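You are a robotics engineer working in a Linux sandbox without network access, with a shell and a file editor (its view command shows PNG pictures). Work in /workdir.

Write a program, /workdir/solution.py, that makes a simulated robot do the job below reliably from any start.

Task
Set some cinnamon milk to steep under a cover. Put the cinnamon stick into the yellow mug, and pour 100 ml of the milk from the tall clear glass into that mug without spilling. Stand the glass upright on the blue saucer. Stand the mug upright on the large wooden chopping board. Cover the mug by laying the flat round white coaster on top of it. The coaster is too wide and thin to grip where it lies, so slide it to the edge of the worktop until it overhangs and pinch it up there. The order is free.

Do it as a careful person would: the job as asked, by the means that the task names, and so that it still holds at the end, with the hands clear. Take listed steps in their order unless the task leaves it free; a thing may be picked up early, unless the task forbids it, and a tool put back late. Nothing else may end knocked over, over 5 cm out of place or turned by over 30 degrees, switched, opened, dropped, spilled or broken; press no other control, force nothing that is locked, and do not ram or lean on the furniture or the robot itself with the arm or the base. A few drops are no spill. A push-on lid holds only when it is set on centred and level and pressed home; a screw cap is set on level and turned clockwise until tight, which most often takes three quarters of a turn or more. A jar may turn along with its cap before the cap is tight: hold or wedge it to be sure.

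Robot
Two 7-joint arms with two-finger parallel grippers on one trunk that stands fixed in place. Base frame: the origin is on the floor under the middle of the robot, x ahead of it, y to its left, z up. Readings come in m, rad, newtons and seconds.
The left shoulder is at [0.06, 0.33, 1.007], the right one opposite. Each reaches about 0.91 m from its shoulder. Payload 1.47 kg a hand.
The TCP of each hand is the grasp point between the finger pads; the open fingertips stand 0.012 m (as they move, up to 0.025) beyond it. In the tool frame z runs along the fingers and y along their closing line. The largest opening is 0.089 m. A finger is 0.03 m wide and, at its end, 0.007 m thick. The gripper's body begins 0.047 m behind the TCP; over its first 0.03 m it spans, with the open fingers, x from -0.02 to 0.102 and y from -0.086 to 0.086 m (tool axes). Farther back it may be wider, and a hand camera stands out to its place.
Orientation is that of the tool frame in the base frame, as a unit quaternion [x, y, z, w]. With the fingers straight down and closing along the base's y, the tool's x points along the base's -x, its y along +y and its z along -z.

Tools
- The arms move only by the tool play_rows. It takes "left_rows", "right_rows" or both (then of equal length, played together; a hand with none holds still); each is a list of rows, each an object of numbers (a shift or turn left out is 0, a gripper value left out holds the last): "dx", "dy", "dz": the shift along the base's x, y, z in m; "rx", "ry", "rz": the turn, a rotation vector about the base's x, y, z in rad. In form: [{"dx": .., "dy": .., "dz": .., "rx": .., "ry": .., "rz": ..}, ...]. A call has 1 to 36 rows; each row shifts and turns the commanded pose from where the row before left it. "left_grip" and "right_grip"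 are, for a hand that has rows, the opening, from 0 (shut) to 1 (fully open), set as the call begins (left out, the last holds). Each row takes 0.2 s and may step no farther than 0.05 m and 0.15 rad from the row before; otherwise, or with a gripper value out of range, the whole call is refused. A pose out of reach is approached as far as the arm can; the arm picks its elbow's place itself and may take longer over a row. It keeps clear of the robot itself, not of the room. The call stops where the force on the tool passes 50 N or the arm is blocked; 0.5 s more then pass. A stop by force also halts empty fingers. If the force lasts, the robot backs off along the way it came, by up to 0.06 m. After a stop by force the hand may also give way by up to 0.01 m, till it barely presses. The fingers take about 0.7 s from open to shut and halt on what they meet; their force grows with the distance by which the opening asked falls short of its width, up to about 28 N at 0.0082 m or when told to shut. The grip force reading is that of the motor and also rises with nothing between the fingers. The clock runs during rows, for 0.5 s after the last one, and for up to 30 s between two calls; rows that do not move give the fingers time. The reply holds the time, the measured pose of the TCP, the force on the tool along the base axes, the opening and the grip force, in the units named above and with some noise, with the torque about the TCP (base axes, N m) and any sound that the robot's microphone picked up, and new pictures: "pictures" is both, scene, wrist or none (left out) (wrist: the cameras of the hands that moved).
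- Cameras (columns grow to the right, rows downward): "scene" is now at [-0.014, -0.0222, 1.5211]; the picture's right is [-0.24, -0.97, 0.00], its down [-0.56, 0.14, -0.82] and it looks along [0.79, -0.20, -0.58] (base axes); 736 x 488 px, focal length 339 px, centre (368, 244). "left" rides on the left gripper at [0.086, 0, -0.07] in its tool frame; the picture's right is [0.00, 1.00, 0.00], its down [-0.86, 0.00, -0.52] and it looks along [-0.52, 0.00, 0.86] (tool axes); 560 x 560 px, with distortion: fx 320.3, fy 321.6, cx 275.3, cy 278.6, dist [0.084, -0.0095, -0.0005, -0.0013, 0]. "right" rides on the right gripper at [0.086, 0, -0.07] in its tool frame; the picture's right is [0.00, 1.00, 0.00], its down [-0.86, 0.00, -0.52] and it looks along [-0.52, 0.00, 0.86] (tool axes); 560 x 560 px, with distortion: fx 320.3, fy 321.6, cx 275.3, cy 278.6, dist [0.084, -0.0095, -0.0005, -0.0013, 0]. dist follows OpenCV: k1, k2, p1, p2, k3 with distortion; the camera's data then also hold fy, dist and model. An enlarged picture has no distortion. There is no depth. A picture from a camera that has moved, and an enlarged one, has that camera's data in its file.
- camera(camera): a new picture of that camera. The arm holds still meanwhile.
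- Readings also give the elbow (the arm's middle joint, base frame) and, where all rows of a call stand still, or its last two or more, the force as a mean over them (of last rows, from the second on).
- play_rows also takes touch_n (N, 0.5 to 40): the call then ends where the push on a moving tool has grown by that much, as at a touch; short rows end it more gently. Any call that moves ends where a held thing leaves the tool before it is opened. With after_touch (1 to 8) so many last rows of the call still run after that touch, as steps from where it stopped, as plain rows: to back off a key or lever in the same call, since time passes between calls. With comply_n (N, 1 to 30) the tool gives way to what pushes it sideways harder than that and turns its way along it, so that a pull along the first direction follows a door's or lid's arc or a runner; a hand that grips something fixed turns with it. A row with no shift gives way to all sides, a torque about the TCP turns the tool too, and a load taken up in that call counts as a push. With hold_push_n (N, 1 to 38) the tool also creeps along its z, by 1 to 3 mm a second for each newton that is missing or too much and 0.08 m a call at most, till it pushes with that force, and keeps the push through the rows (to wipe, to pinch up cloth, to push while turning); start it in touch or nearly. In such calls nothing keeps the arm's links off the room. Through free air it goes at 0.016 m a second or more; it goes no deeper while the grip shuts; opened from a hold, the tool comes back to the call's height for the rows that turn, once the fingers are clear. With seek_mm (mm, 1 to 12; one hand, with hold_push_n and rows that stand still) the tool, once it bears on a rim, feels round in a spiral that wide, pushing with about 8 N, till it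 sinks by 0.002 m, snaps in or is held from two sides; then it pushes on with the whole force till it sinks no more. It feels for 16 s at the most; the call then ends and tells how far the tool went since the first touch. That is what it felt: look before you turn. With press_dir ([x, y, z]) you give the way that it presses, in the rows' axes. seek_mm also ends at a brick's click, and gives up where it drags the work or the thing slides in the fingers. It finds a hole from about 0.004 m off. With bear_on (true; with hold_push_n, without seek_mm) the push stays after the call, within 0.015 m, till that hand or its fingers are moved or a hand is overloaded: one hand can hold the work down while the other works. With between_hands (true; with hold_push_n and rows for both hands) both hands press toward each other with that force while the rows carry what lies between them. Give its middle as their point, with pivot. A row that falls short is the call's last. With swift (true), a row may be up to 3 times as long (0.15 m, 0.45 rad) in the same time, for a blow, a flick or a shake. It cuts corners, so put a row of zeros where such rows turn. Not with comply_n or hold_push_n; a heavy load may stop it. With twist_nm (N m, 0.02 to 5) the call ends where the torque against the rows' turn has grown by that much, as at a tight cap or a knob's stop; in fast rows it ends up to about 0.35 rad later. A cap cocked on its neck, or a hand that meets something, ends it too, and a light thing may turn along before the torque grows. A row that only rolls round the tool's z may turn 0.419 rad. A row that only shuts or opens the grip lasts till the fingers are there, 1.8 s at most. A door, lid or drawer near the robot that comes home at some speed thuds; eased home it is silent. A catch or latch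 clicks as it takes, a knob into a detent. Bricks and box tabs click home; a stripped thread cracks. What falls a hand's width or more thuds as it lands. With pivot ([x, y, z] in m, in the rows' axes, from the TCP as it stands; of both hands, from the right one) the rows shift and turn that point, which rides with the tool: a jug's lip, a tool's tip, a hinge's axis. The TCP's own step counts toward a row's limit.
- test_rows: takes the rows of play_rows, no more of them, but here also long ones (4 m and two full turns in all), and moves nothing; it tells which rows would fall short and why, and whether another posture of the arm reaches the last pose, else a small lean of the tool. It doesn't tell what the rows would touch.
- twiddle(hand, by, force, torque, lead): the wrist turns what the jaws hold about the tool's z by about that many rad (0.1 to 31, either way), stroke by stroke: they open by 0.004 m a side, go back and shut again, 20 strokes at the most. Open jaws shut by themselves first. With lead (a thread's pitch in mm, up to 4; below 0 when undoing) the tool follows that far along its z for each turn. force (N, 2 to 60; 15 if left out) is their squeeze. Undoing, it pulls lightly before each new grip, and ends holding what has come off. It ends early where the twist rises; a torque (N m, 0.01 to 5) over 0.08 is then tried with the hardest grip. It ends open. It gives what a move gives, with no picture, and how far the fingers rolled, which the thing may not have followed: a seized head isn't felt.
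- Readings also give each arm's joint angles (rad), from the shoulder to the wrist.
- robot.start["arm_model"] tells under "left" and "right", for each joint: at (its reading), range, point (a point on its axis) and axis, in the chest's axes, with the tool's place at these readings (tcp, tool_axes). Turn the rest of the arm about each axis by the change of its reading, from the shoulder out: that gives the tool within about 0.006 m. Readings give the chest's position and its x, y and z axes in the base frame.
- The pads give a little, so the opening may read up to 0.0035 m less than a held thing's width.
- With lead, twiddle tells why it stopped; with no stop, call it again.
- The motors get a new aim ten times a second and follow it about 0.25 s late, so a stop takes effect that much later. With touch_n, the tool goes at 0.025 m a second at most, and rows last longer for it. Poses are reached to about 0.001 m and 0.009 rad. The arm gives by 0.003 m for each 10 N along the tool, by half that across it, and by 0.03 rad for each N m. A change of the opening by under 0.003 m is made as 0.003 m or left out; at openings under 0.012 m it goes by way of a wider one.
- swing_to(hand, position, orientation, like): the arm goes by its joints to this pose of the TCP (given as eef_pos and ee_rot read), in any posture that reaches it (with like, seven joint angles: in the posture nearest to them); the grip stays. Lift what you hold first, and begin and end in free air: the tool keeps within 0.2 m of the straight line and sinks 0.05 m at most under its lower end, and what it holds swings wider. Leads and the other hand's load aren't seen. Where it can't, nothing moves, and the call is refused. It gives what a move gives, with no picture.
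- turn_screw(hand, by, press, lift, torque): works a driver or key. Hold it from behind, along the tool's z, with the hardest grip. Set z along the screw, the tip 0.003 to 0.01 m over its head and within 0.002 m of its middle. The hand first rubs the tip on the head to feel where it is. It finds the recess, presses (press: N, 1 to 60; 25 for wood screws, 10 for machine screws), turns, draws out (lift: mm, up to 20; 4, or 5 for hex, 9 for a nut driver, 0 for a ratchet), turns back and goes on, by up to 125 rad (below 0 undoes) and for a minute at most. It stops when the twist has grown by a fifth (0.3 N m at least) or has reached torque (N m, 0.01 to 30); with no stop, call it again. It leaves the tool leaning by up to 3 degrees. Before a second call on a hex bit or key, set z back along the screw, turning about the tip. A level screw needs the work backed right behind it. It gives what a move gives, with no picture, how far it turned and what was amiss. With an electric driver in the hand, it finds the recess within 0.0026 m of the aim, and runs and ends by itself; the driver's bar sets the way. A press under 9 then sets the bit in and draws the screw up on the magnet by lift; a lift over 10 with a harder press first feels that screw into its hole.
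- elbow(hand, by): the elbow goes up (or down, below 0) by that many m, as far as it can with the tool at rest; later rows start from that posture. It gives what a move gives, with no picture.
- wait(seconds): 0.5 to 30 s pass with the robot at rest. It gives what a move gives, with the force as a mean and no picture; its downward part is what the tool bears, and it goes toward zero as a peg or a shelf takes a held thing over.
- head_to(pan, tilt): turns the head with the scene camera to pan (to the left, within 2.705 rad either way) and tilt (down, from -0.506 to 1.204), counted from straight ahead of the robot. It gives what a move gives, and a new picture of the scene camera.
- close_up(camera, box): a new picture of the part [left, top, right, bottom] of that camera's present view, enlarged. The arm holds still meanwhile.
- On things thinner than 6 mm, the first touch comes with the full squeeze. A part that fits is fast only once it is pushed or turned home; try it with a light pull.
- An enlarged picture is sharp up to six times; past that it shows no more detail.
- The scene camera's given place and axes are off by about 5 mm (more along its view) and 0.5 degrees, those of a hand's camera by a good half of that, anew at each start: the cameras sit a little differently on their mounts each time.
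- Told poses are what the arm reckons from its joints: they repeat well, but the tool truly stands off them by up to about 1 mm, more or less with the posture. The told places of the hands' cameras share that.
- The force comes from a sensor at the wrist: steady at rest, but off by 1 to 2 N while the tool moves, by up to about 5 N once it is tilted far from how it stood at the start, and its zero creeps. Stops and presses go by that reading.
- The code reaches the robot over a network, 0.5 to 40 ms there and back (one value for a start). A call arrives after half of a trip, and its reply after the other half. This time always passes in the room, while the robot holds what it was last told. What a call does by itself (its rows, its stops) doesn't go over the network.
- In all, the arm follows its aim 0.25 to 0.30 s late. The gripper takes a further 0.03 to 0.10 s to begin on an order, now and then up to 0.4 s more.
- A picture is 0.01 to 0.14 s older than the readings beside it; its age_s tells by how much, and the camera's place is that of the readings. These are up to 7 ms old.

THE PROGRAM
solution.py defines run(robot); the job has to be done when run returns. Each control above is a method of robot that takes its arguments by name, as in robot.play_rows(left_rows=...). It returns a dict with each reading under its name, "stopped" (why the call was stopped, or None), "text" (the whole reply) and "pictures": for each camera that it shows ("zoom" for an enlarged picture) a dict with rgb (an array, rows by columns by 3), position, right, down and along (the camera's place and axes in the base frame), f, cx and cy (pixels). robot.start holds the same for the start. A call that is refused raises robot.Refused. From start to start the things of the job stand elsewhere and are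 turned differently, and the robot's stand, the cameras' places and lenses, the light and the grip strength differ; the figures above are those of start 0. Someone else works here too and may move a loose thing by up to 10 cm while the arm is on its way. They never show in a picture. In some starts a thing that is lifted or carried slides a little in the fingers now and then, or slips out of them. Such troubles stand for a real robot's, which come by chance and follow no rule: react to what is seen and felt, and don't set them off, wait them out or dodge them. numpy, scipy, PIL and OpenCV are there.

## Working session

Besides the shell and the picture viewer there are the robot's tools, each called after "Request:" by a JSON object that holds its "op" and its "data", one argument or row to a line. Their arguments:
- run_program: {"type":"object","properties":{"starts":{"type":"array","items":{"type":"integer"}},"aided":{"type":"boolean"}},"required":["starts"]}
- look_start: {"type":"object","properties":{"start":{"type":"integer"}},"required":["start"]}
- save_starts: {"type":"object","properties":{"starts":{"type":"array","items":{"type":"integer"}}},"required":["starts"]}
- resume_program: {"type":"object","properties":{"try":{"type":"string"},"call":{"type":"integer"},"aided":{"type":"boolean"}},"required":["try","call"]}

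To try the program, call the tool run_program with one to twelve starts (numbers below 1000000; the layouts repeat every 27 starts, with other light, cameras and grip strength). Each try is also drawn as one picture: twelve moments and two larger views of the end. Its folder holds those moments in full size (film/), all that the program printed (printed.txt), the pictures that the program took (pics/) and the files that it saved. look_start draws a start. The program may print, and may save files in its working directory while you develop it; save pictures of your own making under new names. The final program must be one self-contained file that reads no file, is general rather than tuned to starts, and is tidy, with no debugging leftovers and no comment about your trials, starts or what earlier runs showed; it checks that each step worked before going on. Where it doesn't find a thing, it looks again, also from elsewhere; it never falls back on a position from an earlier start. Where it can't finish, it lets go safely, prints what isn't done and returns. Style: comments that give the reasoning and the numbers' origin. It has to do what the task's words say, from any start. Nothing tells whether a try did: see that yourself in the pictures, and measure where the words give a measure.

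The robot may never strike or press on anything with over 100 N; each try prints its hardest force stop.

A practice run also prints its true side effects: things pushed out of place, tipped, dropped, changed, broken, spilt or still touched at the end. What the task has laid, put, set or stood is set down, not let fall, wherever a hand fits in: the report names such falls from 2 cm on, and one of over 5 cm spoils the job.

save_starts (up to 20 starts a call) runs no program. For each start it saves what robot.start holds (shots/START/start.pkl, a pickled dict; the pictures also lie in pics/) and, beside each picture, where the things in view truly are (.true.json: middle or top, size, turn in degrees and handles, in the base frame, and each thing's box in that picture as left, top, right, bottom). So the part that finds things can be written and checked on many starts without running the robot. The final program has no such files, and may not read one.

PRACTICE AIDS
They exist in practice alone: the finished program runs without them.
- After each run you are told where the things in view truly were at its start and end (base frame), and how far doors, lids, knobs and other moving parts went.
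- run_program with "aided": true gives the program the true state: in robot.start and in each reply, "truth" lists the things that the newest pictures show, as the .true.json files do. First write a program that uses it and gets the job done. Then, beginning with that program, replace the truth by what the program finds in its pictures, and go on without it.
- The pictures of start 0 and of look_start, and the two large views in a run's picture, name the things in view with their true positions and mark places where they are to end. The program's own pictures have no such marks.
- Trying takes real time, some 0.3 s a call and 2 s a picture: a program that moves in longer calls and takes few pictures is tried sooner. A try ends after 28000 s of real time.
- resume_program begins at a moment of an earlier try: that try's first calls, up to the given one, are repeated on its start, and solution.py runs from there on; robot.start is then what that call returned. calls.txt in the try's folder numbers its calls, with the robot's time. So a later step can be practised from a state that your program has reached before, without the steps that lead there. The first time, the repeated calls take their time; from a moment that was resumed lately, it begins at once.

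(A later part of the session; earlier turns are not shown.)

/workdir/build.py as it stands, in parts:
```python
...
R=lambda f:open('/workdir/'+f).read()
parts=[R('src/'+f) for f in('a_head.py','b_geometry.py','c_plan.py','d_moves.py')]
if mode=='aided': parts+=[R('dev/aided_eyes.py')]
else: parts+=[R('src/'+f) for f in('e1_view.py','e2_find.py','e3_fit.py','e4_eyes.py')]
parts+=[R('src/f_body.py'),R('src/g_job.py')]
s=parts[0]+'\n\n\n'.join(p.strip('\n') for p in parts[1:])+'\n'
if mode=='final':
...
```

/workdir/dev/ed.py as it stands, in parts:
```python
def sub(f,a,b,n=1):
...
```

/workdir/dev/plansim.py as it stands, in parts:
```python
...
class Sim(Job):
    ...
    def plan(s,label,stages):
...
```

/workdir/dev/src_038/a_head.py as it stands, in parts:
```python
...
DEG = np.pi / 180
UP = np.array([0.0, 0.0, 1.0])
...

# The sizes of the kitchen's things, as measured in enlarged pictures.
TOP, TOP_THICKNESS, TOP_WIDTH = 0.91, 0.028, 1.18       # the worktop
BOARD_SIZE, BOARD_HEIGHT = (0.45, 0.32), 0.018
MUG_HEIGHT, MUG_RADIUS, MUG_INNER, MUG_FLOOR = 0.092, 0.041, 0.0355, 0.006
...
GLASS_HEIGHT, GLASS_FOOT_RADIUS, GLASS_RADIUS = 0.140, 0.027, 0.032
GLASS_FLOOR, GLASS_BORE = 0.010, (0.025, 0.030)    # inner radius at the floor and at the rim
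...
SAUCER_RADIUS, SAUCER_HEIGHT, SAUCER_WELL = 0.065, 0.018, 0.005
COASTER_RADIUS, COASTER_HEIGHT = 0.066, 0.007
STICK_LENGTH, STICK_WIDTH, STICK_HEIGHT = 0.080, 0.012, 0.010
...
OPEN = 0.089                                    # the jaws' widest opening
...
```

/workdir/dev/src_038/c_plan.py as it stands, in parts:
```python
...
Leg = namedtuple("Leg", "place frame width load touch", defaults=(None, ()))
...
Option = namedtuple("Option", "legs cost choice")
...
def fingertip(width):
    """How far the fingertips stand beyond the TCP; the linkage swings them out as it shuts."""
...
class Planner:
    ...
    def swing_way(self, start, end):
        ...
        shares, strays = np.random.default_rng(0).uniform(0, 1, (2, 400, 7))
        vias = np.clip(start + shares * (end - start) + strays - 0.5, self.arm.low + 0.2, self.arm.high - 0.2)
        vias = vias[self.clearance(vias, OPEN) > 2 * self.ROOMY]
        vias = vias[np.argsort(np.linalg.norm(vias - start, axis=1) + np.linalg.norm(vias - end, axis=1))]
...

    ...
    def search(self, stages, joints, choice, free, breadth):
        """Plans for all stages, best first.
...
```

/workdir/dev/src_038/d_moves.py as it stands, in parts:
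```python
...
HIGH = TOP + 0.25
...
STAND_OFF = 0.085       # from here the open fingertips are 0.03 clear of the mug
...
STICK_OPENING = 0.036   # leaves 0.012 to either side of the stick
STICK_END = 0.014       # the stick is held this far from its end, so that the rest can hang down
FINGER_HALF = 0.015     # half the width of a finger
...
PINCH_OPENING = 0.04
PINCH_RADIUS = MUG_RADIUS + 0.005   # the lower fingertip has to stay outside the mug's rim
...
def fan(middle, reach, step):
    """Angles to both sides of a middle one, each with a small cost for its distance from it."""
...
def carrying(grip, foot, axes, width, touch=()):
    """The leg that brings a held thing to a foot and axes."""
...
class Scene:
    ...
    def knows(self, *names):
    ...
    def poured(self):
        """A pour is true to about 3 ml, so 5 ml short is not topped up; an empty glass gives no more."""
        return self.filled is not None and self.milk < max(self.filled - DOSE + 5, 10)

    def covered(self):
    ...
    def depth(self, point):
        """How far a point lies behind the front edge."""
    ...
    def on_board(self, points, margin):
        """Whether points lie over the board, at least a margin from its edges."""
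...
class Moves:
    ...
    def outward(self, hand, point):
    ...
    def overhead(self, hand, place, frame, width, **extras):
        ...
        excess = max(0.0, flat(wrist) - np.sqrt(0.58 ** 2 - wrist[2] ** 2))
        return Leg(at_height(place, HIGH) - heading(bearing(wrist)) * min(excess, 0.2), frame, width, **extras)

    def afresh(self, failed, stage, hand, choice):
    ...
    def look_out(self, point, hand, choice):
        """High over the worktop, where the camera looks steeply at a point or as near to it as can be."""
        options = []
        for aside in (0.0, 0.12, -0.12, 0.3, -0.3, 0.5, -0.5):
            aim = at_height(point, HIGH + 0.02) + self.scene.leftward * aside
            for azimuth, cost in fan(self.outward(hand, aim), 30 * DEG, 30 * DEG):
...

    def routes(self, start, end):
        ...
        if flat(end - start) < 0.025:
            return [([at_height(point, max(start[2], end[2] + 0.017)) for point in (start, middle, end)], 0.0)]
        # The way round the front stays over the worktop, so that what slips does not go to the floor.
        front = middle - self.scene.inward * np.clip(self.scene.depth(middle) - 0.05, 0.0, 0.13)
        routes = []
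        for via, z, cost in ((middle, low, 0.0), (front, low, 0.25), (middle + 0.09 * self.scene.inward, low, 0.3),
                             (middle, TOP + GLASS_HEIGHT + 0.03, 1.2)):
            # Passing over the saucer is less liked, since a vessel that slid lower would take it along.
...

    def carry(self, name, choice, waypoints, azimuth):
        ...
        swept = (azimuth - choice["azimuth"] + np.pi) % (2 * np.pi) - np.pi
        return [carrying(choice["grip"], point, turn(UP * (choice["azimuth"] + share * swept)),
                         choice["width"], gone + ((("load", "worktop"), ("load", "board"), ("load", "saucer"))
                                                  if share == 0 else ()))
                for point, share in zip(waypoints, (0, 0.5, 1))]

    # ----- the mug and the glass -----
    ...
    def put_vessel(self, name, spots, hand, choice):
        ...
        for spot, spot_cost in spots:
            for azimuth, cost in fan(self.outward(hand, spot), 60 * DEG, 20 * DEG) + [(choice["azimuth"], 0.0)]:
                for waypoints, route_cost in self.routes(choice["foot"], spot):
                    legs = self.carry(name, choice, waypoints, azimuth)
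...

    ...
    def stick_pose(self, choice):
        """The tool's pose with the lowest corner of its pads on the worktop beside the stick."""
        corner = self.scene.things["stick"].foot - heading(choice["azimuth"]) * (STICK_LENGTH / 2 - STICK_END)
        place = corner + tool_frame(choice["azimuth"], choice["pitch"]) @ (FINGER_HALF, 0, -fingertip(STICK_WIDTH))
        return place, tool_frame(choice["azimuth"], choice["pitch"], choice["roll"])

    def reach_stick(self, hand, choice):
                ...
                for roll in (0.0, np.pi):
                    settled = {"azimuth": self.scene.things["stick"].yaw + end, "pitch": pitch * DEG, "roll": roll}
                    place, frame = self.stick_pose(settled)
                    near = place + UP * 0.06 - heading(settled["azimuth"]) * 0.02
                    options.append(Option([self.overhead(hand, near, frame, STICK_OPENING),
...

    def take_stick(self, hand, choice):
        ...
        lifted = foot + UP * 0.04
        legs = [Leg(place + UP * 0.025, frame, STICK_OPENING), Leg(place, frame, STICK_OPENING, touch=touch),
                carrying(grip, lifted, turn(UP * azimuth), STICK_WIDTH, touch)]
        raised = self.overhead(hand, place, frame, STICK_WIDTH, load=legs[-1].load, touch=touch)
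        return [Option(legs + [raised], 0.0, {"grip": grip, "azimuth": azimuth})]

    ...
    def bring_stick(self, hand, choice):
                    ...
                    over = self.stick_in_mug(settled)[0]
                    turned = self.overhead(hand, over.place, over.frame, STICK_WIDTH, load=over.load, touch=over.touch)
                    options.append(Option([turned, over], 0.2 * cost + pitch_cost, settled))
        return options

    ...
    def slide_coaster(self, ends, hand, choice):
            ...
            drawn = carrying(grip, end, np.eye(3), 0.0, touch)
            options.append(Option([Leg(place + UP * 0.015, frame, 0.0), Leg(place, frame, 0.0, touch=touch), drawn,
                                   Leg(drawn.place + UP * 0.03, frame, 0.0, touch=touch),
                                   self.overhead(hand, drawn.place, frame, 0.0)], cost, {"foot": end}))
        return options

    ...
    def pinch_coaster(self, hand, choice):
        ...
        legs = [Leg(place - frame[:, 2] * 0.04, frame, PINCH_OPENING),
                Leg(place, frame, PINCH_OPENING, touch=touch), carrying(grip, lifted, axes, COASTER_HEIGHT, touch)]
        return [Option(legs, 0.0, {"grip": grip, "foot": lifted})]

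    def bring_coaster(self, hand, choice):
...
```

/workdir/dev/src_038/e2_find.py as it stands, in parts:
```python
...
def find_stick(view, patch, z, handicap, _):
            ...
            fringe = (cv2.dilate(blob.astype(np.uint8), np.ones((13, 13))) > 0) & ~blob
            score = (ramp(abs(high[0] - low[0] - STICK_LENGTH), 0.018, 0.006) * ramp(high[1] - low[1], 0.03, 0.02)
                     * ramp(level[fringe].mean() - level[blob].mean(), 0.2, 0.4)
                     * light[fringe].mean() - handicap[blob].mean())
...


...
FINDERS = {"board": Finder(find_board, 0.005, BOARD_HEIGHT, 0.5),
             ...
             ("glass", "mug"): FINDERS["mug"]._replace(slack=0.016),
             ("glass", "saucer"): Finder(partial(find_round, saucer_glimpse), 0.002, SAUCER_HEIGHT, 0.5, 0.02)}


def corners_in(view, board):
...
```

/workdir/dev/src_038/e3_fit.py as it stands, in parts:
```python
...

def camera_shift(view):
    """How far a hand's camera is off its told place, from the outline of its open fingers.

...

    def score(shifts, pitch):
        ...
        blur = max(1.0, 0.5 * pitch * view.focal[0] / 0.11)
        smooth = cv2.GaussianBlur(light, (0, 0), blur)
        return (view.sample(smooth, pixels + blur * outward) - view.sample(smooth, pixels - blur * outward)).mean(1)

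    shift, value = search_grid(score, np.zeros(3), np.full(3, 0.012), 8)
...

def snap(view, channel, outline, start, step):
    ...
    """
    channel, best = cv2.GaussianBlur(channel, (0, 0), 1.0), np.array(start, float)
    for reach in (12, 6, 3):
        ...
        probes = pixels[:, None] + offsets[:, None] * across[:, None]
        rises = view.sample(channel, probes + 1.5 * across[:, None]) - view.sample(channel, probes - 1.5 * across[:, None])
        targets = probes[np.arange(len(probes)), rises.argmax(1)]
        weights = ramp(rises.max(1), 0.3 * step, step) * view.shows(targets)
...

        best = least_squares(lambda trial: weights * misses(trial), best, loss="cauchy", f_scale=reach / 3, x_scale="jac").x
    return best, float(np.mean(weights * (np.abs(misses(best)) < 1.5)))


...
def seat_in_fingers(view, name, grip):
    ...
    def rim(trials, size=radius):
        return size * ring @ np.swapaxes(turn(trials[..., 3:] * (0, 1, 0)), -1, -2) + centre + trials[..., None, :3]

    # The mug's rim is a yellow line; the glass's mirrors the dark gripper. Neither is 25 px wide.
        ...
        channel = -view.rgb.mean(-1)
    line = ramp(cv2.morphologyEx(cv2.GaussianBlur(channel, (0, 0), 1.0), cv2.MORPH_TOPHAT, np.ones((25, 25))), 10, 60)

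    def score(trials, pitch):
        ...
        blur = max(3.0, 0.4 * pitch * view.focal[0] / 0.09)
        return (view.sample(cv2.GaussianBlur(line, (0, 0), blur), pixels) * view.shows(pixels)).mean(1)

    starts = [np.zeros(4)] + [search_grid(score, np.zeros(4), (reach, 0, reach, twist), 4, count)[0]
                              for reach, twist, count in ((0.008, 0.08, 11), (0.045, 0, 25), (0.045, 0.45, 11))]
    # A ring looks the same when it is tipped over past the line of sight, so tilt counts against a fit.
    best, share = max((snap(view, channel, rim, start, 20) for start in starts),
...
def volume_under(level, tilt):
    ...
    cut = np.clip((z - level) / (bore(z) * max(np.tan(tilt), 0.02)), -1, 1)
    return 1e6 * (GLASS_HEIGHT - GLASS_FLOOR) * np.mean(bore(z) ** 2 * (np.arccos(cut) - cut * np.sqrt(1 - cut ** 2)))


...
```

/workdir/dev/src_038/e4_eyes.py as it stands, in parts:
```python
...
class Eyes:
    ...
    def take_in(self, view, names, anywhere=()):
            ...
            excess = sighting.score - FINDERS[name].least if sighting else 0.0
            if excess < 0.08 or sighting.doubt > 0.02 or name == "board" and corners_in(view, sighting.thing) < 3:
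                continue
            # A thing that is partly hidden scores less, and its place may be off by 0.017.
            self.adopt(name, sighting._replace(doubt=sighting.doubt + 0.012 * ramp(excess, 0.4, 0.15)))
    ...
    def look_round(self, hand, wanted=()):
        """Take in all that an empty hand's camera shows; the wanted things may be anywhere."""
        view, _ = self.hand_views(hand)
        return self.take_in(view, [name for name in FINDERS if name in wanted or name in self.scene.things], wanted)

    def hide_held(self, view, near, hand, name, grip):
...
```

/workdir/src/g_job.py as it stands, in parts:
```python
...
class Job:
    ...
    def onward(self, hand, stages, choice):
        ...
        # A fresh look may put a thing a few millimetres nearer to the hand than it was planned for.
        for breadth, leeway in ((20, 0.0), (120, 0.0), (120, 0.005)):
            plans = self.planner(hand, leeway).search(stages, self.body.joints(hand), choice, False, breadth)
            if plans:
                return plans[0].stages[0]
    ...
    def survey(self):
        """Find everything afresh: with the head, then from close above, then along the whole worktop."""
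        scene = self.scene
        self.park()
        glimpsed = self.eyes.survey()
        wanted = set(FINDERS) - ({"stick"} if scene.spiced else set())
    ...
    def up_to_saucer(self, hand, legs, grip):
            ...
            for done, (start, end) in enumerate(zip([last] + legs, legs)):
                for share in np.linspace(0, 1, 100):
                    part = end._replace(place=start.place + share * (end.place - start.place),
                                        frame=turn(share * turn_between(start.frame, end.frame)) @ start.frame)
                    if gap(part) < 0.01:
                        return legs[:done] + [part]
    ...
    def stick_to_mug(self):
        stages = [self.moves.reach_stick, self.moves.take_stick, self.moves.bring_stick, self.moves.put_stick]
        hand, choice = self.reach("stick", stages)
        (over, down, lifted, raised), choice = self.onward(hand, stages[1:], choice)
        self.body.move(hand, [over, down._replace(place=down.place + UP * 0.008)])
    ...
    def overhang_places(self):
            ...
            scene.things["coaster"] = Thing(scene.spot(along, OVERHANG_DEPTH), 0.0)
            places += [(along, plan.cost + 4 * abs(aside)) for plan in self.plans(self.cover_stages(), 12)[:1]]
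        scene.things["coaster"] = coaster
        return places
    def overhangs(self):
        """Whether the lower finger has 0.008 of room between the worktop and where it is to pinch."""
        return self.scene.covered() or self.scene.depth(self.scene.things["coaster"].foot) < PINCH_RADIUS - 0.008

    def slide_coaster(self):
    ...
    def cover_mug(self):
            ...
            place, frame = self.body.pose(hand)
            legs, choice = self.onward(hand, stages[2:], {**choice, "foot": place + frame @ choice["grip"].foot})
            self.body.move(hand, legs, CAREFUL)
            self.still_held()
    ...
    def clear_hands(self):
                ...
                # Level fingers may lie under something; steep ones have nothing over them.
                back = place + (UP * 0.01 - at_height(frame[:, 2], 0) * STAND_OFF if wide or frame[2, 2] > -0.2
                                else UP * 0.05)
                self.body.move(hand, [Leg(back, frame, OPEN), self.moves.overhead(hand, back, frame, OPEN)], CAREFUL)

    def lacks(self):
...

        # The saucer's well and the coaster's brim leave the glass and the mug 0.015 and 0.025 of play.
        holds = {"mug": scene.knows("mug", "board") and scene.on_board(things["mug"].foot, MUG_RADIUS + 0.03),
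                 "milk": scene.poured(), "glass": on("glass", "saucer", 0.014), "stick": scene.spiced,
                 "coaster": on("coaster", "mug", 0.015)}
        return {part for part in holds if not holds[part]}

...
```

```bash
cd /workdir/dev; cp -r ../src src_pre_tidy; cat > tidy1.py <<'EOF'
from ed import *
sub('a_head.py','''# The sizes of the kitchen's things, as measured in enlarged pictures.
''','''# The sizes of the kitchen's things: their known outer sizes, and details from enlarged pictures.
''')
sub('c_plan.py','''        vias = np.clip(start + shares * (end - start) + strays - 0.5, self.arm.low + 0.2, self.arm.high - 0.2)
''','''        vias = start + shares * (end - start) + strays - 0.5
        vias = np.clip(vias, self.arm.low + 0.2, self.arm.high - 0.2)
''')
f='d_moves.py'
sub(f,'''"""A pour is true to about 3 ml, so 5 ml short is not topped up; an empty glass gives no more."""''',
      '''"""A pour is true to about 4 ml, so 5 ml short is not topped up; an empty glass gives no more."""''')
sub(f,'''        return Leg(at_height(place, HIGH) - heading(bearing(wrist)) * min(excess, 0.2), frame, width, **extras)
''','''        drawn_in = at_height(place, HIGH) - heading(bearing(wrist)) * min(excess, 0.2)
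        return Leg(drawn_in, frame, width, **extras)
''')
sub(f,'''            return [([at_height(point, max(start[2], end[2] + 0.017)) for point in (start, middle, end)], 0.0)]
''','''            z = max(start[2], end[2] + 0.017)
            return [([at_height(point, z) for point in (start, middle, end)], 0.0)]
''')
sub(f,'''        routes = []
        for via, z, cost in ((middle, low, 0.0), (front, low, 0.25), (middle + 0.09 * self.scene.inward, low, 0.3),
''','''        rear, routes = middle + 0.09 * self.scene.inward, []
        for via, z, cost in ((middle, low, 0.0), (front, low, 0.25), (rear, low, 0.3),
''')
sub(f,'''        return [carrying(choice["grip"], point, turn(UP * (choice["azimuth"] + share * swept)),
                         choice["width"], gone + ((("load", "worktop"), ("load", "board"), ("load", "saucer"))
                                                  if share == 0 else ()))
                for point, share in zip(waypoints, (0, 0.5, 1))]
''','''        lifting = gone + (("load", "worktop"), ("load", "board"), ("load", "saucer"))
        return [carrying(choice["grip"], point, turn(UP * (choice["azimuth"] + share * swept)),
                         choice["width"], touch)
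                for point, share, touch in zip(waypoints, (0, 0.5, 1), (lifting, gone, gone))]
''')
sub(f,'''            for azimuth, cost in fan(self.outward(hand, spot), 60 * DEG, 20 * DEG) + [(choice["azimuth"], 0.0)]:
''','''            azimuths = fan(self.outward(hand, spot), 60 * DEG, 20 * DEG) + [(choice["azimuth"], 0.0)]
            for azimuth, cost in azimuths:
''')
sub(f,'''        corner = self.scene.things["stick"].foot - heading(choice["azimuth"]) * (STICK_LENGTH / 2 - STICK_END)
        place = corner + tool_frame(choice["azimuth"], choice["pitch"]) @ (FINGER_HALF, 0, -fingertip(STICK_WIDTH))
        return place, tool_frame(choice["azimuth"], choice["pitch"], choice["roll"])
''','''        azimuth, pitch = choice["azimuth"], choice["pitch"]
        corner = self.scene.things["stick"].foot - heading(azimuth) * (STICK_LENGTH / 2 - STICK_END)
        place = corner + tool_frame(azimuth, pitch) @ (FINGER_HALF, 0, -fingertip(STICK_WIDTH))
        return place, tool_frame(azimuth, pitch, choice["roll"])
''')
sub(f,'''        options = []
        for end in (0.0, np.pi):
''','''        yaw, options = self.scene.things["stick"].yaw, []
        for azimuth in (yaw, yaw + np.pi):
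''')
sub(f,'''                    settled = {"azimuth": self.scene.things["stick"].yaw + end, "pitch": pitch * DEG, "roll": roll}
''','''                    settled = {"azimuth": azimuth, "pitch": pitch * DEG, "roll": roll}
''')
sub(f,'''near = place + UP * 0.06 - heading(settled["azimuth"]) * 0.02''','''near = place + UP * 0.06 - heading(azimuth) * 0.02''')
sub(f,'''        legs = [Leg(place + UP * 0.025, frame, STICK_OPENING), Leg(place, frame, STICK_OPENING, touch=touch),
''','''        legs = [Leg(place + UP * 0.025, frame, STICK_OPENING),
                Leg(place, frame, STICK_OPENING, touch=touch),
''')
sub(f,'''                    turned = self.overhead(hand, over.place, over.frame, STICK_WIDTH, load=over.load, touch=over.touch)
''','''                    turned = self.overhead(hand, over.place, over.frame, STICK_WIDTH,
                                           load=over.load, touch=over.touch)
''')
sub(f,'''            options.append(Option([Leg(place + UP * 0.015, frame, 0.0), Leg(place, frame, 0.0, touch=touch), drawn,
                                   Leg(drawn.place + UP * 0.03, frame, 0.0, touch=touch),
                                   self.overhead(hand, drawn.place, frame, 0.0)], cost, {"foot": end}))
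''','''            legs = [Leg(place + UP * 0.015, frame, 0.0), Leg(place, frame, 0.0, touch=touch), drawn,
                    Leg(drawn.place + UP * 0.03, frame, 0.0, touch=touch),
                    self.overhead(hand, drawn.place, frame, 0.0)]
            options.append(Option(legs, cost, {"foot": end}))
''')
sub(f,'''                Leg(place, frame, PINCH_OPENING, touch=touch), carrying(grip, lifted, axes, COASTER_HEIGHT, touch)]
''','''                Leg(place, frame, PINCH_OPENING, touch=touch),
                carrying(grip, lifted, axes, COASTER_HEIGHT, touch)]
''')
f='e2_find.py'
sub(f,'''            score = (ramp(abs(high[0] - low[0] - STICK_LENGTH), 0.018, 0.006) * ramp(high[1] - low[1], 0.03, 0.02)
''','''            length, width, _ = high - low
            score = (ramp(abs(length - STICK_LENGTH), 0.018, 0.006) * ramp(width, 0.03, 0.02)
''')
sub(f,'''             ("glass", "saucer"): Finder(partial(find_round, saucer_glimpse), 0.002, SAUCER_HEIGHT, 0.5, 0.02)}
''','''             ("glass", "saucer"): Finder(partial(find_round, saucer_glimpse), 0.002, SAUCER_HEIGHT,
                                         least=0.5, slack=0.02)}
''')
f='e3_fit.py'
sub(f,'''        smooth = cv2.GaussianBlur(light, (0, 0), blur)
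        return (view.sample(smooth, pixels + blur * outward) - view.sample(smooth, pixels - blur * outward)).mean(1)
''','''        return rise_across(view, blurred(light, blur), pixels, blur * outward).mean(1)
''')
sub(f,'''def camera_shift(view):
''','''def rise_across(view, image, pixels, offsets):
    return view.sample(image, pixels + offsets) - view.sample(image, pixels - offsets)


def camera_shift(view):
''')
sub(f,'''cv2.GaussianBlur(channel, (0, 0), 1.0), np.array(start, float)''','''blurred(channel, 1.0), np.array(start, float)''')
sub(f,'''        rises = view.sample(channel, probes + 1.5 * across[:, None]) - view.sample(channel, probes - 1.5 * across[:, None])
''','''        rises = rise_across(view, channel, probes, 1.5 * across[:, None])
''')
sub(f,'''        best = least_squares(lambda trial: weights * misses(trial), best, loss="cauchy", f_scale=reach / 3, x_scale="jac").x
''','''        best = least_squares(lambda trial: weights * misses(trial), best,
                             loss="cauchy", f_scale=reach / 3, x_scale="jac").x
''')
sub(f,'''        return size * ring @ np.swapaxes(turn(trials[..., 3:] * (0, 1, 0)), -1, -2) + centre + trials[..., None, :3]
''','''        tipping = np.swapaxes(turn(trials[..., 3:] * (0, 1, 0)), -1, -2)
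        return size * ring @ tipping + centre + trials[..., None, :3]
''')
sub(f,'''cv2.morphologyEx(cv2.GaussianBlur(channel, (0, 0), 1.0), cv2''','''cv2.morphologyEx(blurred(channel, 1.0), cv2''')
sub(f,'''view.sample(cv2.GaussianBlur(line, (0, 0), blur), pixels)''','''view.sample(blurred(line, blur), pixels)''')
sub(f,'''    starts = [np.zeros(4)] + [search_grid(score, np.zeros(4), (reach, 0, reach, twist), 4, count)[0]
                              for reach, twist, count in ((0.008, 0.08, 11), (0.045, 0, 25), (0.045, 0.45, 11))]
''','''    # It may sit as it did, or have crept a little, or have slid far with or without turning.
    starts = [np.zeros(4)]
    for reach, twist, count in ((0.008, 0.08, 11), (0.045, 0, 25), (0.045, 0.45, 11)):
        starts.append(search_grid(score, np.zeros(4), (reach, 0, reach, twist), 4, count)[0])
''')
sub(f,'''    return 1e6 * (GLASS_HEIGHT - GLASS_FLOOR) * np.mean(bore(z) ** 2 * (np.arccos(cut) - cut * np.sqrt(1 - cut ** 2)))
''','''    segments = bore(z) ** 2 * (np.arccos(cut) - cut * np.sqrt(1 - cut ** 2))
    return 1e6 * (GLASS_HEIGHT - GLASS_FLOOR) * np.mean(segments)
''')
f='e4_eyes.py'
sub(f,'''            if excess < 0.08 or sighting.doubt > 0.02 or name == "board" and corners_in(view, sighting.thing) < 3:
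                continue
''','''            if excess < 0.08 or sighting.doubt > 0.02:
                continue
            if name == "board" and corners_in(view, sighting.thing) < 3:
                continue
''')
sub(f,'''        view, _ = self.hand_views(hand)
        return self.take_in(view, [name for name in FINDERS if name in wanted or name in self.scene.things], wanted)
''','''        names = [name for name in FINDERS if name in wanted or name in self.scene.things]
        return self.take_in(self.hand_views(hand)[0], names, wanted)
''')
f='g_job.py'
sub(f,'''        for breadth, leeway in ((20, 0.0), (120, 0.0), (120, 0.005)):
            plans = self.planner(hand, leeway).search(stages, self.body.joints(hand), choice, False, breadth)
''','''        joints = self.body.joints(hand)
        for breadth, leeway in ((20, 0.0), (120, 0.0), (120, 0.005)):
            plans = self.planner(hand, leeway).search(stages, joints, choice, False, breadth)
''')
sub(f,'''                for share in np.linspace(0, 1, 100):
                    part = end._replace(place=start.place + share * (end.place - start.place),
                                        frame=turn(share * turn_between(start.frame, end.frame)) @ start.frame)
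''','''                shift, spin = end.place - start.place, turn_between(start.frame, end.frame)
                for share in np.linspace(0, 1, 100):
                    part = end._replace(place=start.place + share * shift,
                                        frame=turn(share * spin) @ start.frame)
''')
sub(f,'''        stages = [self.moves.reach_stick, self.moves.take_stick, self.moves.bring_stick, self.moves.put_stick]
''','''        stages = [self.moves.reach_stick, self.moves.take_stick, self.moves.bring_stick,
                  self.moves.put_stick]
''')
sub(f,'''            places += [(along, plan.cost + 4 * abs(aside)) for plan in self.plans(self.cover_stages(), 12)[:1]]
''','''            plans = self.plans(self.cover_stages(), 12)
            if plans:
                places.append((along, plans[0].cost + 4 * abs(aside)))
''')
sub(f,'''        return self.scene.covered() or self.scene.depth(self.scene.things["coaster"].foot) < PINCH_RADIUS - 0.008
''','''        scene = self.scene
        return scene.covered() or scene.depth(scene.things["coaster"].foot) < PINCH_RADIUS - 0.008
''')
sub(f,'''            legs, choice = self.onward(hand, stages[2:], {**choice, "foot": place + frame @ choice["grip"].foot})
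''','''            choice = {**choice, "foot": place + frame @ choice["grip"].foot}
            legs, choice = self.onward(hand, stages[2:], choice)
''')
sub(f,'''                back = place + (UP * 0.01 - at_height(frame[:, 2], 0) * STAND_OFF if wide or frame[2, 2] > -0.2
                                else UP * 0.05)
                self.body.move(hand, [Leg(back, frame, OPEN), self.moves.overhead(hand, back, frame, OPEN)], CAREFUL)
''','''                if wide or frame[2, 2] > -0.2:
                    back = place + UP * 0.01 - at_height(frame[:, 2], 0) * STAND_OFF
                else:
                    back = place + UP * 0.05
                legs = [Leg(back, frame, OPEN), self.moves.overhead(hand, back, frame, OPEN)]
                self.body.move(hand, legs, CAREFUL)
''')
sub(f,'''        holds = {"mug": scene.knows("mug", "board") and scene.on_board(things["mug"].foot, MUG_RADIUS + 0.03),
                 "milk": scene.poured(), "glass": on("glass", "saucer", 0.014), "stick": scene.spiced,
                 "coaster": on("coaster", "mug", 0.015)}
''','''        placed = scene.knows("mug", "board") and scene.on_board(things["mug"].foot, MUG_RADIUS + 0.03)
        holds = {"mug": placed, "milk": scene.poured(), "glass": on("glass", "saucer", 0.014),
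                 "stick": scene.spiced, "coaster": on("coaster", "mug", 0.015)}
''')
sub(f,'''        # The saucer's well and the coaster's brim leave the glass and the mug 0.015 and 0.025 of play.
        placed = scene.knows("mug", "board") and scene.on_board(things["mug"].foot, MUG_RADIUS + 0.03)
''','''        placed = scene.knows("mug", "board") and scene.on_board(things["mug"].foot, MUG_RADIUS + 0.03)
        # The saucer's well and the coaster's brim leave the glass and the mug 0.015 and 0.025 of play.
''')
EOF
PYTHONPATH=. python tidy1.py && cd .. && sed -i 's/^s=parts\[0\]+/s=parts[0].rstrip("\\n")+"\\n\\n\\n"+/' build.py && python build.py final && awk 'length>108{print FNR":"length": "$0}' solution.py; sed -n 36,56p solution.py
```

```text
2385 lines

HEAD = np.array([0.0, 0.0, 1.51])               # about where the head's camera is
OPEN = 0.089                                    # the jaws' widest opening


class Trouble(Exception):
    """A step did not go as planned; it may be tried again after a fresh look."""


class NoWay(Trouble):
    """Neither arm can begin a step as things stand; nothing has been moved."""


# ---------------------------------------------------------------------------------------------
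# Geometry and kinematics
# ---------------------------------------------------------------------------------------------

def heading(angle):
    return np.array([np.cos(angle), np.sin(angle), 0.0])
```

Request:
{"op": "run_program", "data": {
  "starts": [1000,1001,1002,1003,1004,1005,1006,1007,1008,1009,1010,1011]
}}

```text
start 1000: the program ran to its end; ended at 425 s after 205 calls; force stops 0; side effects: none; picture: runs/041_start1000/film.png
truly, at the start (base frame, m): cinnamon stick middle [0.564, 0.344, 0.915], turned 24.0 degrees; yellow mug middle [0.732, 0.154, 0.956], turned 84.0 degrees; tall glass middle [0.712, 0.396, 0.98], turned 106.0 degrees; saucer middle [0.544, 0.568, 0.919], turned -177.0 degrees; large chopping board top [0.715, -0.085, 0.928], turned 0.0 degrees; coaster middle [0.59, 0.194, 0.913], turned -78.0 degrees
truly, at the end (base frame, m): yellow mug middle [0.624, -0.019, 0.974], turned 85.0 degrees; tall glass middle [0.546, 0.571, 0.986], turned 122.0 degrees; saucer middle [0.544, 0.568, 0.919], turned -177.0 degrees; large chopping board top [0.715, -0.085, 0.928], turned 0.0 degrees; coaster middle [0.62, -0.038, 1.024], turned -93.0 degrees
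truly, parts that move: island top drawer slides from 0 (shut) to 430 (open) mm: 0 at the start, 0 to 0 on the way, 0 at the end; island cupboard door turns from 0 (shut) to 105 (open) degrees: 0 at the start, 0 to 0 on the way, 0 at the end
Trouble: the right arm has no clear way on from where it is.
Done: 109 ml of milk steep under the coaster.

start 1001: the program ran to its end; ended at 478 s after 238 calls; force stops 0; side effects: none; picture: runs/041_start1001/film.png
truly, at the start (base frame, m): cinnamon stick middle [0.746, 0.281, 0.915], turned -75.0 degrees; yellow mug middle [0.779, 0.15, 0.956], turned 0.0 degrees; tall glass middle [0.697, 0.536, 0.98], turned 164.0 degrees; saucer middle [0.641, 0.365, 0.919], turned 89.0 degrees; large chopping board top [0.715, -0.135, 0.928], turned 0.0 degrees; coaster middle [0.602, 0.123, 0.913], turned 85.0 degrees
truly, at the end (base frame, m): yellow mug middle [0.631, -0.092, 0.974], turned -20.0 degrees; tall glass middle [0.642, 0.361, 0.986], turned 50.0 degrees; saucer middle [0.641, 0.365, 0.919], turned 89.0 degrees; coaster middle [0.609, -0.081, 1.024], turned 65.0 degrees
truly, parts that move: island top drawer slides from 0 (shut) to 430 (open) mm: 0 at the start, 0 to 0 on the way, 0 at the end; island cupboard door turns from 0 (shut) to 105 (open) degrees: 0 at the start, 0 to 0 on the way, 0 at the end
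Done: 99 ml of milk steep under the coaster.

start 1002: the program ran to its end; ended at 459 s after 233 calls; force stops 0; side effects: none; picture: runs/041_start1002/film.png
truly, at the start (base frame, m): cinnamon stick middle [0.532, 0.188, 0.915], turned -111.0 degrees; yellow mug middle [0.779, 0.25, 0.956], turned 0.0 degrees; tall glass middle [0.713, 0.637, 0.98], turned -170.0 degrees; saucer middle [0.533, 0.497, 0.919], turned -92.0 degrees; large chopping board top [0.715, -0.035, 0.928], turned 0.0 degrees; coaster middle [0.638, 0.257, 0.913], turned 89.0 degrees
truly, at the end (base frame, m): yellow mug middle [0.644, 0.009, 0.974], turned -32.0 degrees; tall glass middle [0.533, 0.493, 0.986], turned 123.0 degrees; saucer middle [0.533, 0.497, 0.919], turned -91.0 degrees; coaster middle [0.626, 0.02, 1.024], turned 71.0 degrees
truly, parts that move: island cupboard door turns from 0 (shut) to 105 (open) degrees: 0 at the start, 0 to 0 on the way, 0 at the end; island top drawer slides from 0 (shut) to 430 (open) mm: 0 at the start, 0 to 0 on the way, 0 at the end
Trouble: the jaws shut to 0.000 m, which is not the stick.
Done: 99 ml of milk steep under the coaster.

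start 1003: the program ran to its end; ended at 630 s after 352 calls; force stops 0; side effects: none; picture: runs/041_start1003/film.png
truly, at the start (base frame, m): cinnamon stick middle [0.634, 0.536, 0.915], turned -120.0 degrees; yellow mug middle [0.779, 0.2, 0.956], turned 0.0 degrees; tall glass middle [0.709, 0.318, 0.98], turned -64.0 degrees; saucer middle [0.57, 0.372, 0.919], turned 18.0 degrees; large chopping board top [0.715, -0.085, 0.928], turned 0.0 degrees; coaster middle [0.598, 0.181, 0.913], turned 14.0 degrees
truly, at the end (base frame, m): yellow mug middle [0.633, -0.031, 0.974], turned 14.0 degrees; tall glass middle [0.567, 0.371, 0.986], turned -110.0 degrees; saucer middle [0.57, 0.372, 0.919], turned 18.0 degrees; coaster middle [0.613, -0.032, 1.024], turned 4.0 degrees
truly, parts that move: island top drawer slides from 0 (shut) to 430 (open) mm: 0 at the start, 0 to 0 on the way, 0 at the end; island cupboard door turns from 0 (shut) to 105 (open) degrees: 0 at the start, 0 to 0 on the way, 0 at the end
Trouble: the mug has slid in the fingers.
Trouble: the glass has slid in the fingers.
Trouble: the glass has slid in the fingers.
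Trouble: the glass has slid in the fingers.
Done: 101 ml of milk steep under the coaster.

start 1004: the program ran to its end; ended at 500 s after 230 calls; force stops 0; side effects: none; picture: runs/041_start1004/film.png
truly, at the start (base frame, m): cinnamon stick middle [0.54, 0.47, 0.915], turned -61.0 degrees; yellow mug middle [0.74, 0.268, 0.956], turned -51.0 degrees; tall glass middle [0.569, 0.67, 0.98], turned -107.0 degrees; saucer middle [0.29, 0.475, 0.919], turned 177.0 degrees; large chopping board top [0.919, 0.092, 0.928], turned 45.0 degrees; coaster middle [0.622, 0.198, 0.913], turned 45.0 degrees
truly, at the end (base frame, m): yellow mug middle [0.828, 0.038, 0.974], turned -49.0 degrees; tall glass middle [0.291, 0.478, 0.986], turned -168.0 degrees; saucer middle [0.29, 0.475, 0.919], turned 177.0 degrees; large chopping board top [0.919, 0.092, 0.928], turned 45.0 degrees; coaster middle [0.813, 0.054, 1.024], turned 0.0 degrees
truly, parts that move: island top drawer slides from 0 (shut) to 430 (open) mm: 0 at the start, 0 to 0 on the way, 0 at the end; island cupboard door turns from 0 (shut) to 105 (open) degrees: 0 at the start, 0 to 0 on the way, 0 at the end
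Done: 106 ml of milk steep under the coaster.

start 1005: the program ran to its end; ended at 393 s after 197 calls; force stops 0; side effects: none; picture: runs/041_start1005/film.png
truly, at the start (base frame, m): cinnamon stick middle [0.711, -0.286, 0.915], turned -69.0 degrees; yellow mug middle [0.692, -0.409, 0.956], turned -45.0 degrees; tall glass middle [0.814, -0.016, 0.98], turned -87.0 degrees; saucer middle [0.755, -0.172, 0.919], turned -124.0 degrees; large chopping board top [0.446, -0.566, 0.928], turned -45.0 degrees; coaster middle [0.568, -0.231, 0.913], turned -56.0 degrees
truly, at the end (base frame, m): yellow mug middle [0.401, -0.541, 0.974], turned -98.0 degrees; tall glass middle [0.758, -0.171, 0.986], turned -119.0 degrees; saucer middle [0.755, -0.172, 0.919], turned -124.0 degrees; coaster middle [0.404, -0.522, 1.024], turned -106.0 degrees
truly, parts that move: island top drawer slides from 0 (shut) to 430 (open) mm: 0 at the start, 0 to 0 on the way, 0 at the end
Done: 104 ml of milk steep under the coaster.

start 1006: the program ran to its end; ended at 460 s after 237 calls; force stops 0; side effects: none; picture: runs/041_start1006/film.png
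truly, at the start (base frame, m): cinnamon stick middle [0.503, 0.344, 0.915], turned -55.0 degrees; yellow mug middle [0.779, 0.2, 0.956], turned 0.0 degrees; tall glass middle [0.737, 0.464, 0.98], turned 88.0 degrees; saucer middle [0.58, 0.502, 0.919], turned 3.0 degrees; large chopping board top [0.715, -0.085, 0.928], turned 0.0 degrees; coaster middle [0.554, 0.184, 0.913], turned 144.0 degrees
truly, at the end (base frame, m): yellow mug middle [0.625, -0.043, 0.974], turned -52.0 degrees; tall glass middle [0.58, 0.502, 0.986], turned 35.0 degrees; saucer middle [0.58, 0.502, 0.919], turned 3.0 degrees; coaster middle [0.611, -0.024, 1.024], turned 135.0 degrees
truly, parts that move: island top drawer slides from 0 (shut) to 430 (open) mm: 0 at the start, 0 to 0 on the way, 0 at the end; island cupboard door turns from 0 (shut) to 105 (open) degrees: 0 at the start, 0 to 0 on the way, 0 at the end
Trouble: the right arm has no clear way on from where it is.
Done: 104 ml of milk steep under the coaster.

start 1007: the program ran to its end; ended at 358 s after 167 calls; force stops 0; side effects: none; picture: runs/041_start1007/film.png
truly, at the start (base frame, m): cinnamon stick middle [0.689, 0.166, 0.915], turned 107.0 degrees; yellow mug middle [0.713, 0.329, 0.956], turned 87.0 degrees; tall glass middle [0.709, 0.621, 0.98], turned -25.0 degrees; saucer middle [0.547, 0.577, 0.919], turned 136.0 degrees; large chopping board top [0.715, -0.085, 0.928], turned 0.0 degrees; coaster middle [0.582, 0.248, 0.913], turned -96.0 degrees
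truly, at the end (base frame, m): yellow mug middle [0.614, -0.015, 0.974], turned 87.0 degrees; tall glass middle [0.553, 0.575, 0.986], turned -48.0 degrees; saucer middle [0.547, 0.577, 0.919], turned 136.0 degrees; coaster middle [0.611, -0.029, 1.024], turned -115.0 degrees
truly, parts that move: island top drawer slides from 0 (shut) to 430 (open) mm: 0 at the start, 0 to 0 on the way, 0 at the end; island cupboard door turns from 0 (shut) to 105 (open) degrees: 0 at the start, 0 to 0 on the way, 0 at the end
Done: 98 ml of milk steep under the coaster.

start 1008: the program ran to its end; ended at 466 s after 221 calls; force stops 0; side effects: none; picture: runs/041_start1008/film.png
truly, at the start (base frame, m): cinnamon stick middle [0.654, 0.327, 0.915], turned 146.0 degrees; yellow mug middle [0.779, 0.2, 0.956], turned 0.0 degrees; tall glass middle [0.63, 0.449, 0.98], turned 127.0 degrees; saucer middle [0.672, 0.613, 0.919], turned -152.0 degrees; large chopping board top [0.715, -0.085, 0.928], turned 0.0 degrees; coaster middle [0.559, 0.194, 0.913], turned 148.0 degrees
truly, at the end (base frame, m): yellow mug middle [0.635, -0.044, 0.974], turned -33.0 degrees; tall glass middle [0.672, 0.61, 0.986], turned 110.0 degrees; saucer middle [0.672, 0.613, 0.919], turned -152.0 degrees; coaster middle [0.618, -0.038, 1.024], turned 135.0 degrees
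truly, parts that move: island top drawer slides from 0 (shut) to 430 (open) mm: 0 at the start, 0 to 0 on the way, 0 at the end; island cupboard door turns from 0 (shut) to 105 (open) degrees: 0 at the start, 0 to 0 on the way, 0 at the end
Done: 106 ml of milk steep under the coaster.

start 1009: the program ran to its end; ended at 379 s after 186 calls; force stops 0; side effects: none; picture: runs/041_start1009/film.png
truly, at the start (base frame, m): cinnamon stick middle [0.635, 0.372, 0.915], turned 96.0 degrees; yellow mug middle [0.763, 0.338, 0.956], turned 45.0 degrees; tall glass middle [0.559, 0.665, 0.98], turned -82.0 degrees; saucer middle [0.323, 0.462, 0.919], turned -65.0 degrees; large chopping board top [0.919, 0.092, 0.928], turned 45.0 degrees; coaster middle [0.614, 0.185, 0.913], turned 49.0 degrees
truly, at the end (base frame, m): yellow mug middle [0.833, 0.056, 0.974], turned 20.0 degrees; tall glass middle [0.325, 0.461, 0.986], turned -146.0 degrees; saucer middle [0.323, 0.462, 0.919], turned -65.0 degrees; large chopping board top [0.919, 0.092, 0.928], turned 45.0 degrees; coaster middle [0.813, 0.05, 1.024], turned -1.0 degrees
truly, parts that move: island top drawer slides from 0 (shut) to 430 (open) mm: 0 at the start, 0 to 0 on the way, 0 at the end; island cupboard door turns from 0 (shut) to 105 (open) degrees: 0 at the start, 0 to 0 on the way, 0 at the end
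Done: 97 ml of milk steep under the coaster.

start 1010: the program ran to its end; ended at 391 s after 201 calls; force stops 0; side effects: none; picture: runs/041_start1010/film.png
truly, at the start (base frame, m): cinnamon stick middle [0.586, 0.539, 0.915], turned -116.0 degrees; yellow mug middle [0.779, 0.2, 0.956], turned 0.0 degrees; tall glass middle [0.686, 0.559, 0.98], turned 54.0 degrees; saucer middle [0.531, 0.359, 0.919], turned -2.0 degrees; large chopping board top [0.715, -0.085, 0.928], turned 0.0 degrees; coaster middle [0.631, 0.193, 0.913], turned 82.0 degrees
truly, at the end (base frame, m): yellow mug middle [0.635, -0.039, 0.974], turned -18.0 degrees; tall glass middle [0.531, 0.36, 0.986], turned -8.0 degrees; saucer middle [0.531, 0.359, 0.919], turned -2.0 degrees; coaster middle [0.617, -0.032, 1.024], turned 74.0 degrees
truly, parts that move: island top drawer slides from 0 (shut) to 430 (open) mm: 0 at the start, 0 to 0 on the way, 0 at the end; island cupboard door turns from 0 (shut) to 105 (open) degrees: 0 at the start, 0 to 0 on the way, 0 at the end
Trouble: the jaws shut to 0.000 m, which is not the stick.
Done: 99 ml of milk steep under the coaster.

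start 1011: the program ran to its end; ended at 454 s after 233 calls; force stops 0; side effects: none; picture: runs/041_start1011/film.png
truly, at the start (base frame, m): cinnamon stick middle [0.521, 0.458, 0.915], turned 104.0 degrees; yellow mug middle [0.763, 0.338, 0.956], turned 45.0 degrees; tall glass middle [0.465, 0.608, 0.98], turned 101.0 degrees; saucer middle [0.327, 0.476, 0.919], turned -159.0 degrees; large chopping board top [0.919, 0.092, 0.928], turned 45.0 degrees; coaster middle [0.639, 0.168, 0.913], turned 33.0 degrees
truly, at the end (base frame, m): yellow mug middle [0.831, 0.065, 0.974], turned 20.0 degrees; tall glass middle [0.327, 0.473, 0.986], turned 49.0 degrees; saucer middle [0.327, 0.476, 0.919], turned -159.0 degrees; large chopping board top [0.919, 0.092, 0.928], turned 45.0 degrees; coaster middle [0.812, 0.06, 1.024], turned 2.0 degrees
truly, parts that move: island top drawer slides from 0 (shut) to 430 (open) mm: 0 at the start, 0 to 0 on the way, 0 at the end; island cupboard door turns from 0 (shut) to 105 (open) degrees: 0 at the start, 0 to 0 on the way, 0 at the end
Trouble: the glass has slid in the fingers.
Done: 103 ml of milk steep under the coaster.
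```

View /workdir/runs/041_start1000/film.png

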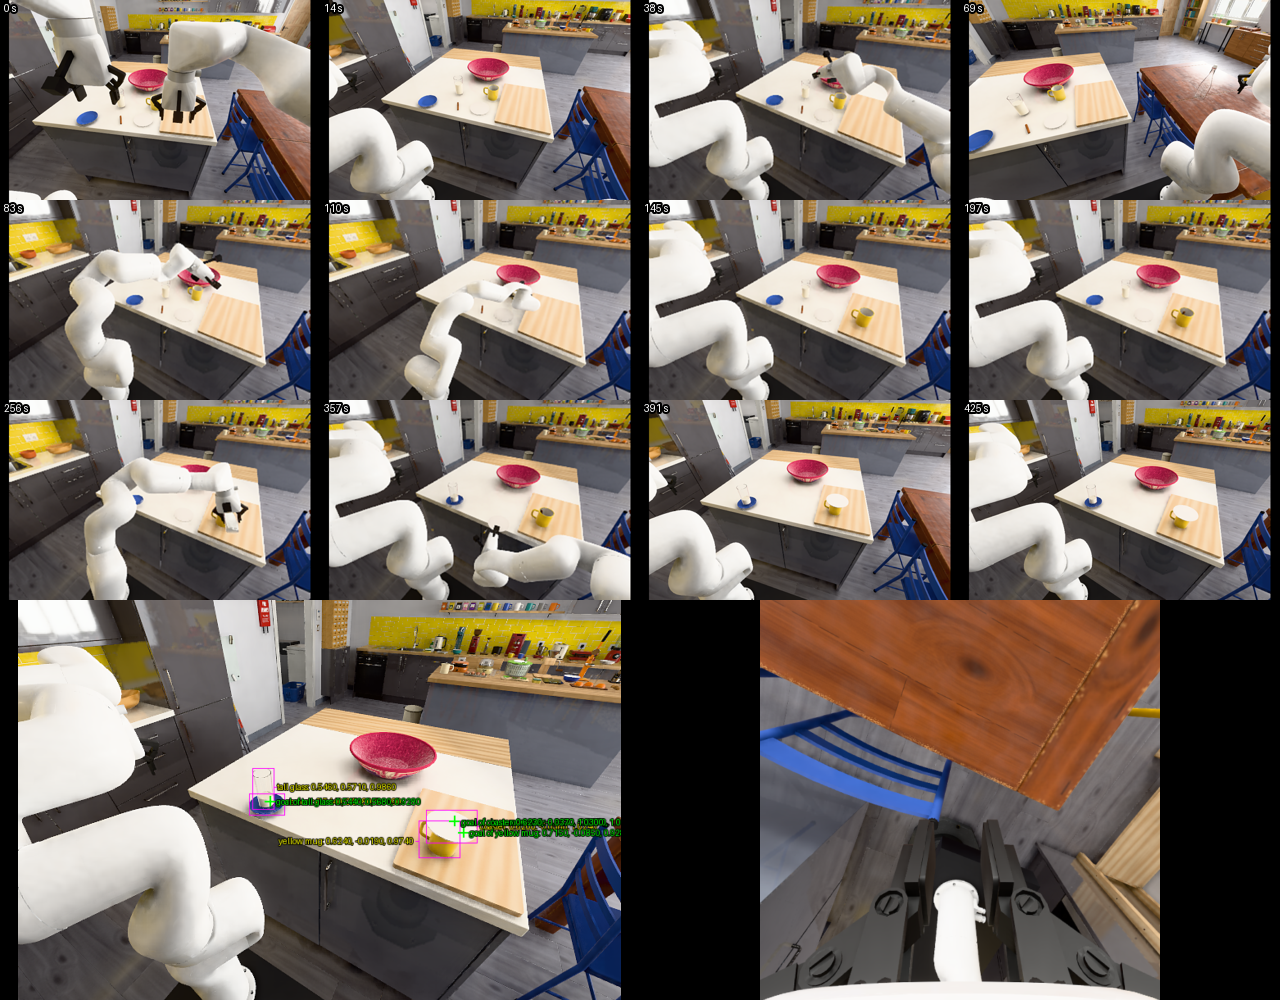

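```bash
cd /workdir; cp solution.py dev/solution_041_final.py; cp -r src dev/src_041; ls runs/041_start1000 runs/041_start1000/film; ls runs/041_start1000/pics | wc -l; sed -n 1,80p runs/041_start1000/calls.txt | cut -c1-200
```

```text
runs/041_start1000:
calls.txt
film
film.png
pics
printed.txt
solution.py

runs/041_start1000/film:
00_0s.png
01_14s.png
02_38s.png
03_69s.png
04_83s.png
05_110s.png
06_145s.png
07_197s.png
08_256s.png
09_357s.png
10_391s.png
11_425s.png
150
1 2.2 s swing_to
2 4.3 s swing_to
3 7.1 s swing_to
4 9.8 s swing_to
5 11.4 s head_to
6 11.5 s close_up
7 12.8 s head_to
8 12.8 s close_up
9 14.2 s head_to
10 14.3 s close_up
11 15.6 s head_to
12 15.7 s close_up
13 21.8 s head_to
14 23.4 s play_rows
15 26.2 s swing_to
16 26.2 s camera
17 31.1 s swing_to
18 32.7 s play_rows
19 34.2 s swing_to
20 35.7 s swing_to
21 35.7 s camera
22 38.0 s play_rows
23 40.5 s swing_to
24 40.5 s camera
25 46.8 s play_rows
26 48.7 s swing_to
27 50.5 s swing_to
28 52.4 s swing_to
29 52.4 s camera
30 55.8 s play_rows
31 55.8 s camera
32 57.9 s play_rows
33 62.0 s play_rows
34 63.9 s swing_to
35 65.9 s swing_to
36 67.8 s head_to
37 67.8 s close_up
38 69.1 s head_to
39 69.2 s close_up
40 70.6 s head_to
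41 70.6 s close_up
42 72.0 s head_to
43 72.0 s close_up
44 78.1 s head_to
45 80.5 s play_rows
46 83.4 s swing_to
47 83.4 s camera
48 88.3 s play_rows
49 90.1 s swing_to
50 90.1 s camera
51 94.0 s play_rows
52 95.6 s swing_to
53 97.2 s swing_to
54 98.9 s swing_to
55 100.7 s swing_to
56 100.8 s camera
57 104.4 s play_rows
58 104.5 s camera
59 105.9 s play_rows
60 110.0 s play_rows
61 110.9 s play_rows
62 112.7 s play_rows
63 112.7 s camera
64 114.0 s play_rows
65 114.0 s camera
66 122.0 s play_rows
67 127.7 s play_rows
68 127.8 s camera
69 127.9 s camera
70 128.9 s play_rows
71 131.9 s play_rows
72 133.6 s play_rows
73 135.8 s play_rows
74 136.9 s play_rows
75 136.9 s camera
76 139.5 s play_rows
77 142.0 s swing_to
78 144.5 s swing_to
79 146.5 s play_rows
80 148.5 s swing_to
```

```bash
cd /workdir; ls runs/041_start1000/pics | grep png | head -30 | tr '\n' ' '; echo; for s in 1006 1002 1010; do echo == $s; grep -n "head_to" runs/041_start$s/calls.txt | awk -F: '{print $2}' | awk '{printf "%s(%s) ",$1,$2}'; echo; done
```

```text
000_left.png 000_right.png 000_scene.png 006_scene.png 007_zoom.png 008_scene.png 009_zoom.png 010_scene.png 011_zoom.png 012_scene.png 013_zoom.png 014_scene.png 017_left.png 023_right.png 027_right.png 034_right.png 036_right.png 043_scene.png 044_zoom.png 045_scene.png 046_zoom.png 047_scene.png 048_zoom.png 049_scene.png 050_zoom.png 051_scene.png 055_left.png 059_left.png 067_left.png 069_left.png 
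== 1006
5(11.3) 7(12.7) 9(14.1) 11(15.5) 13(21.9) 40(78.9) 42(80.2) 44(81.7) 46(83.1) 48(89.8) 130(250.2) 192(388.7) 194(390.0) 196(391.5) 198(392.9) 200(399.6) 
== 1002
5(10.2) 7(11.6) 9(13.0) 11(14.3) 13(20.9) 65(116.9) 67(118.2) 69(119.7) 71(121.0) 73(127.5) 189(388.4) 191(389.8) 193(391.2) 195(392.6) 197(399.2) 
== 1010
5(9.3) 7(10.6) 9(12.0) 11(13.4) 13(19.5) 61(113.0) 63(114.3) 65(115.8) 67(117.1) 69(123.7) 115(223.4) 177(355.8) 179(357.1) 181(358.5) 183(359.9) 185(366.3) 
```

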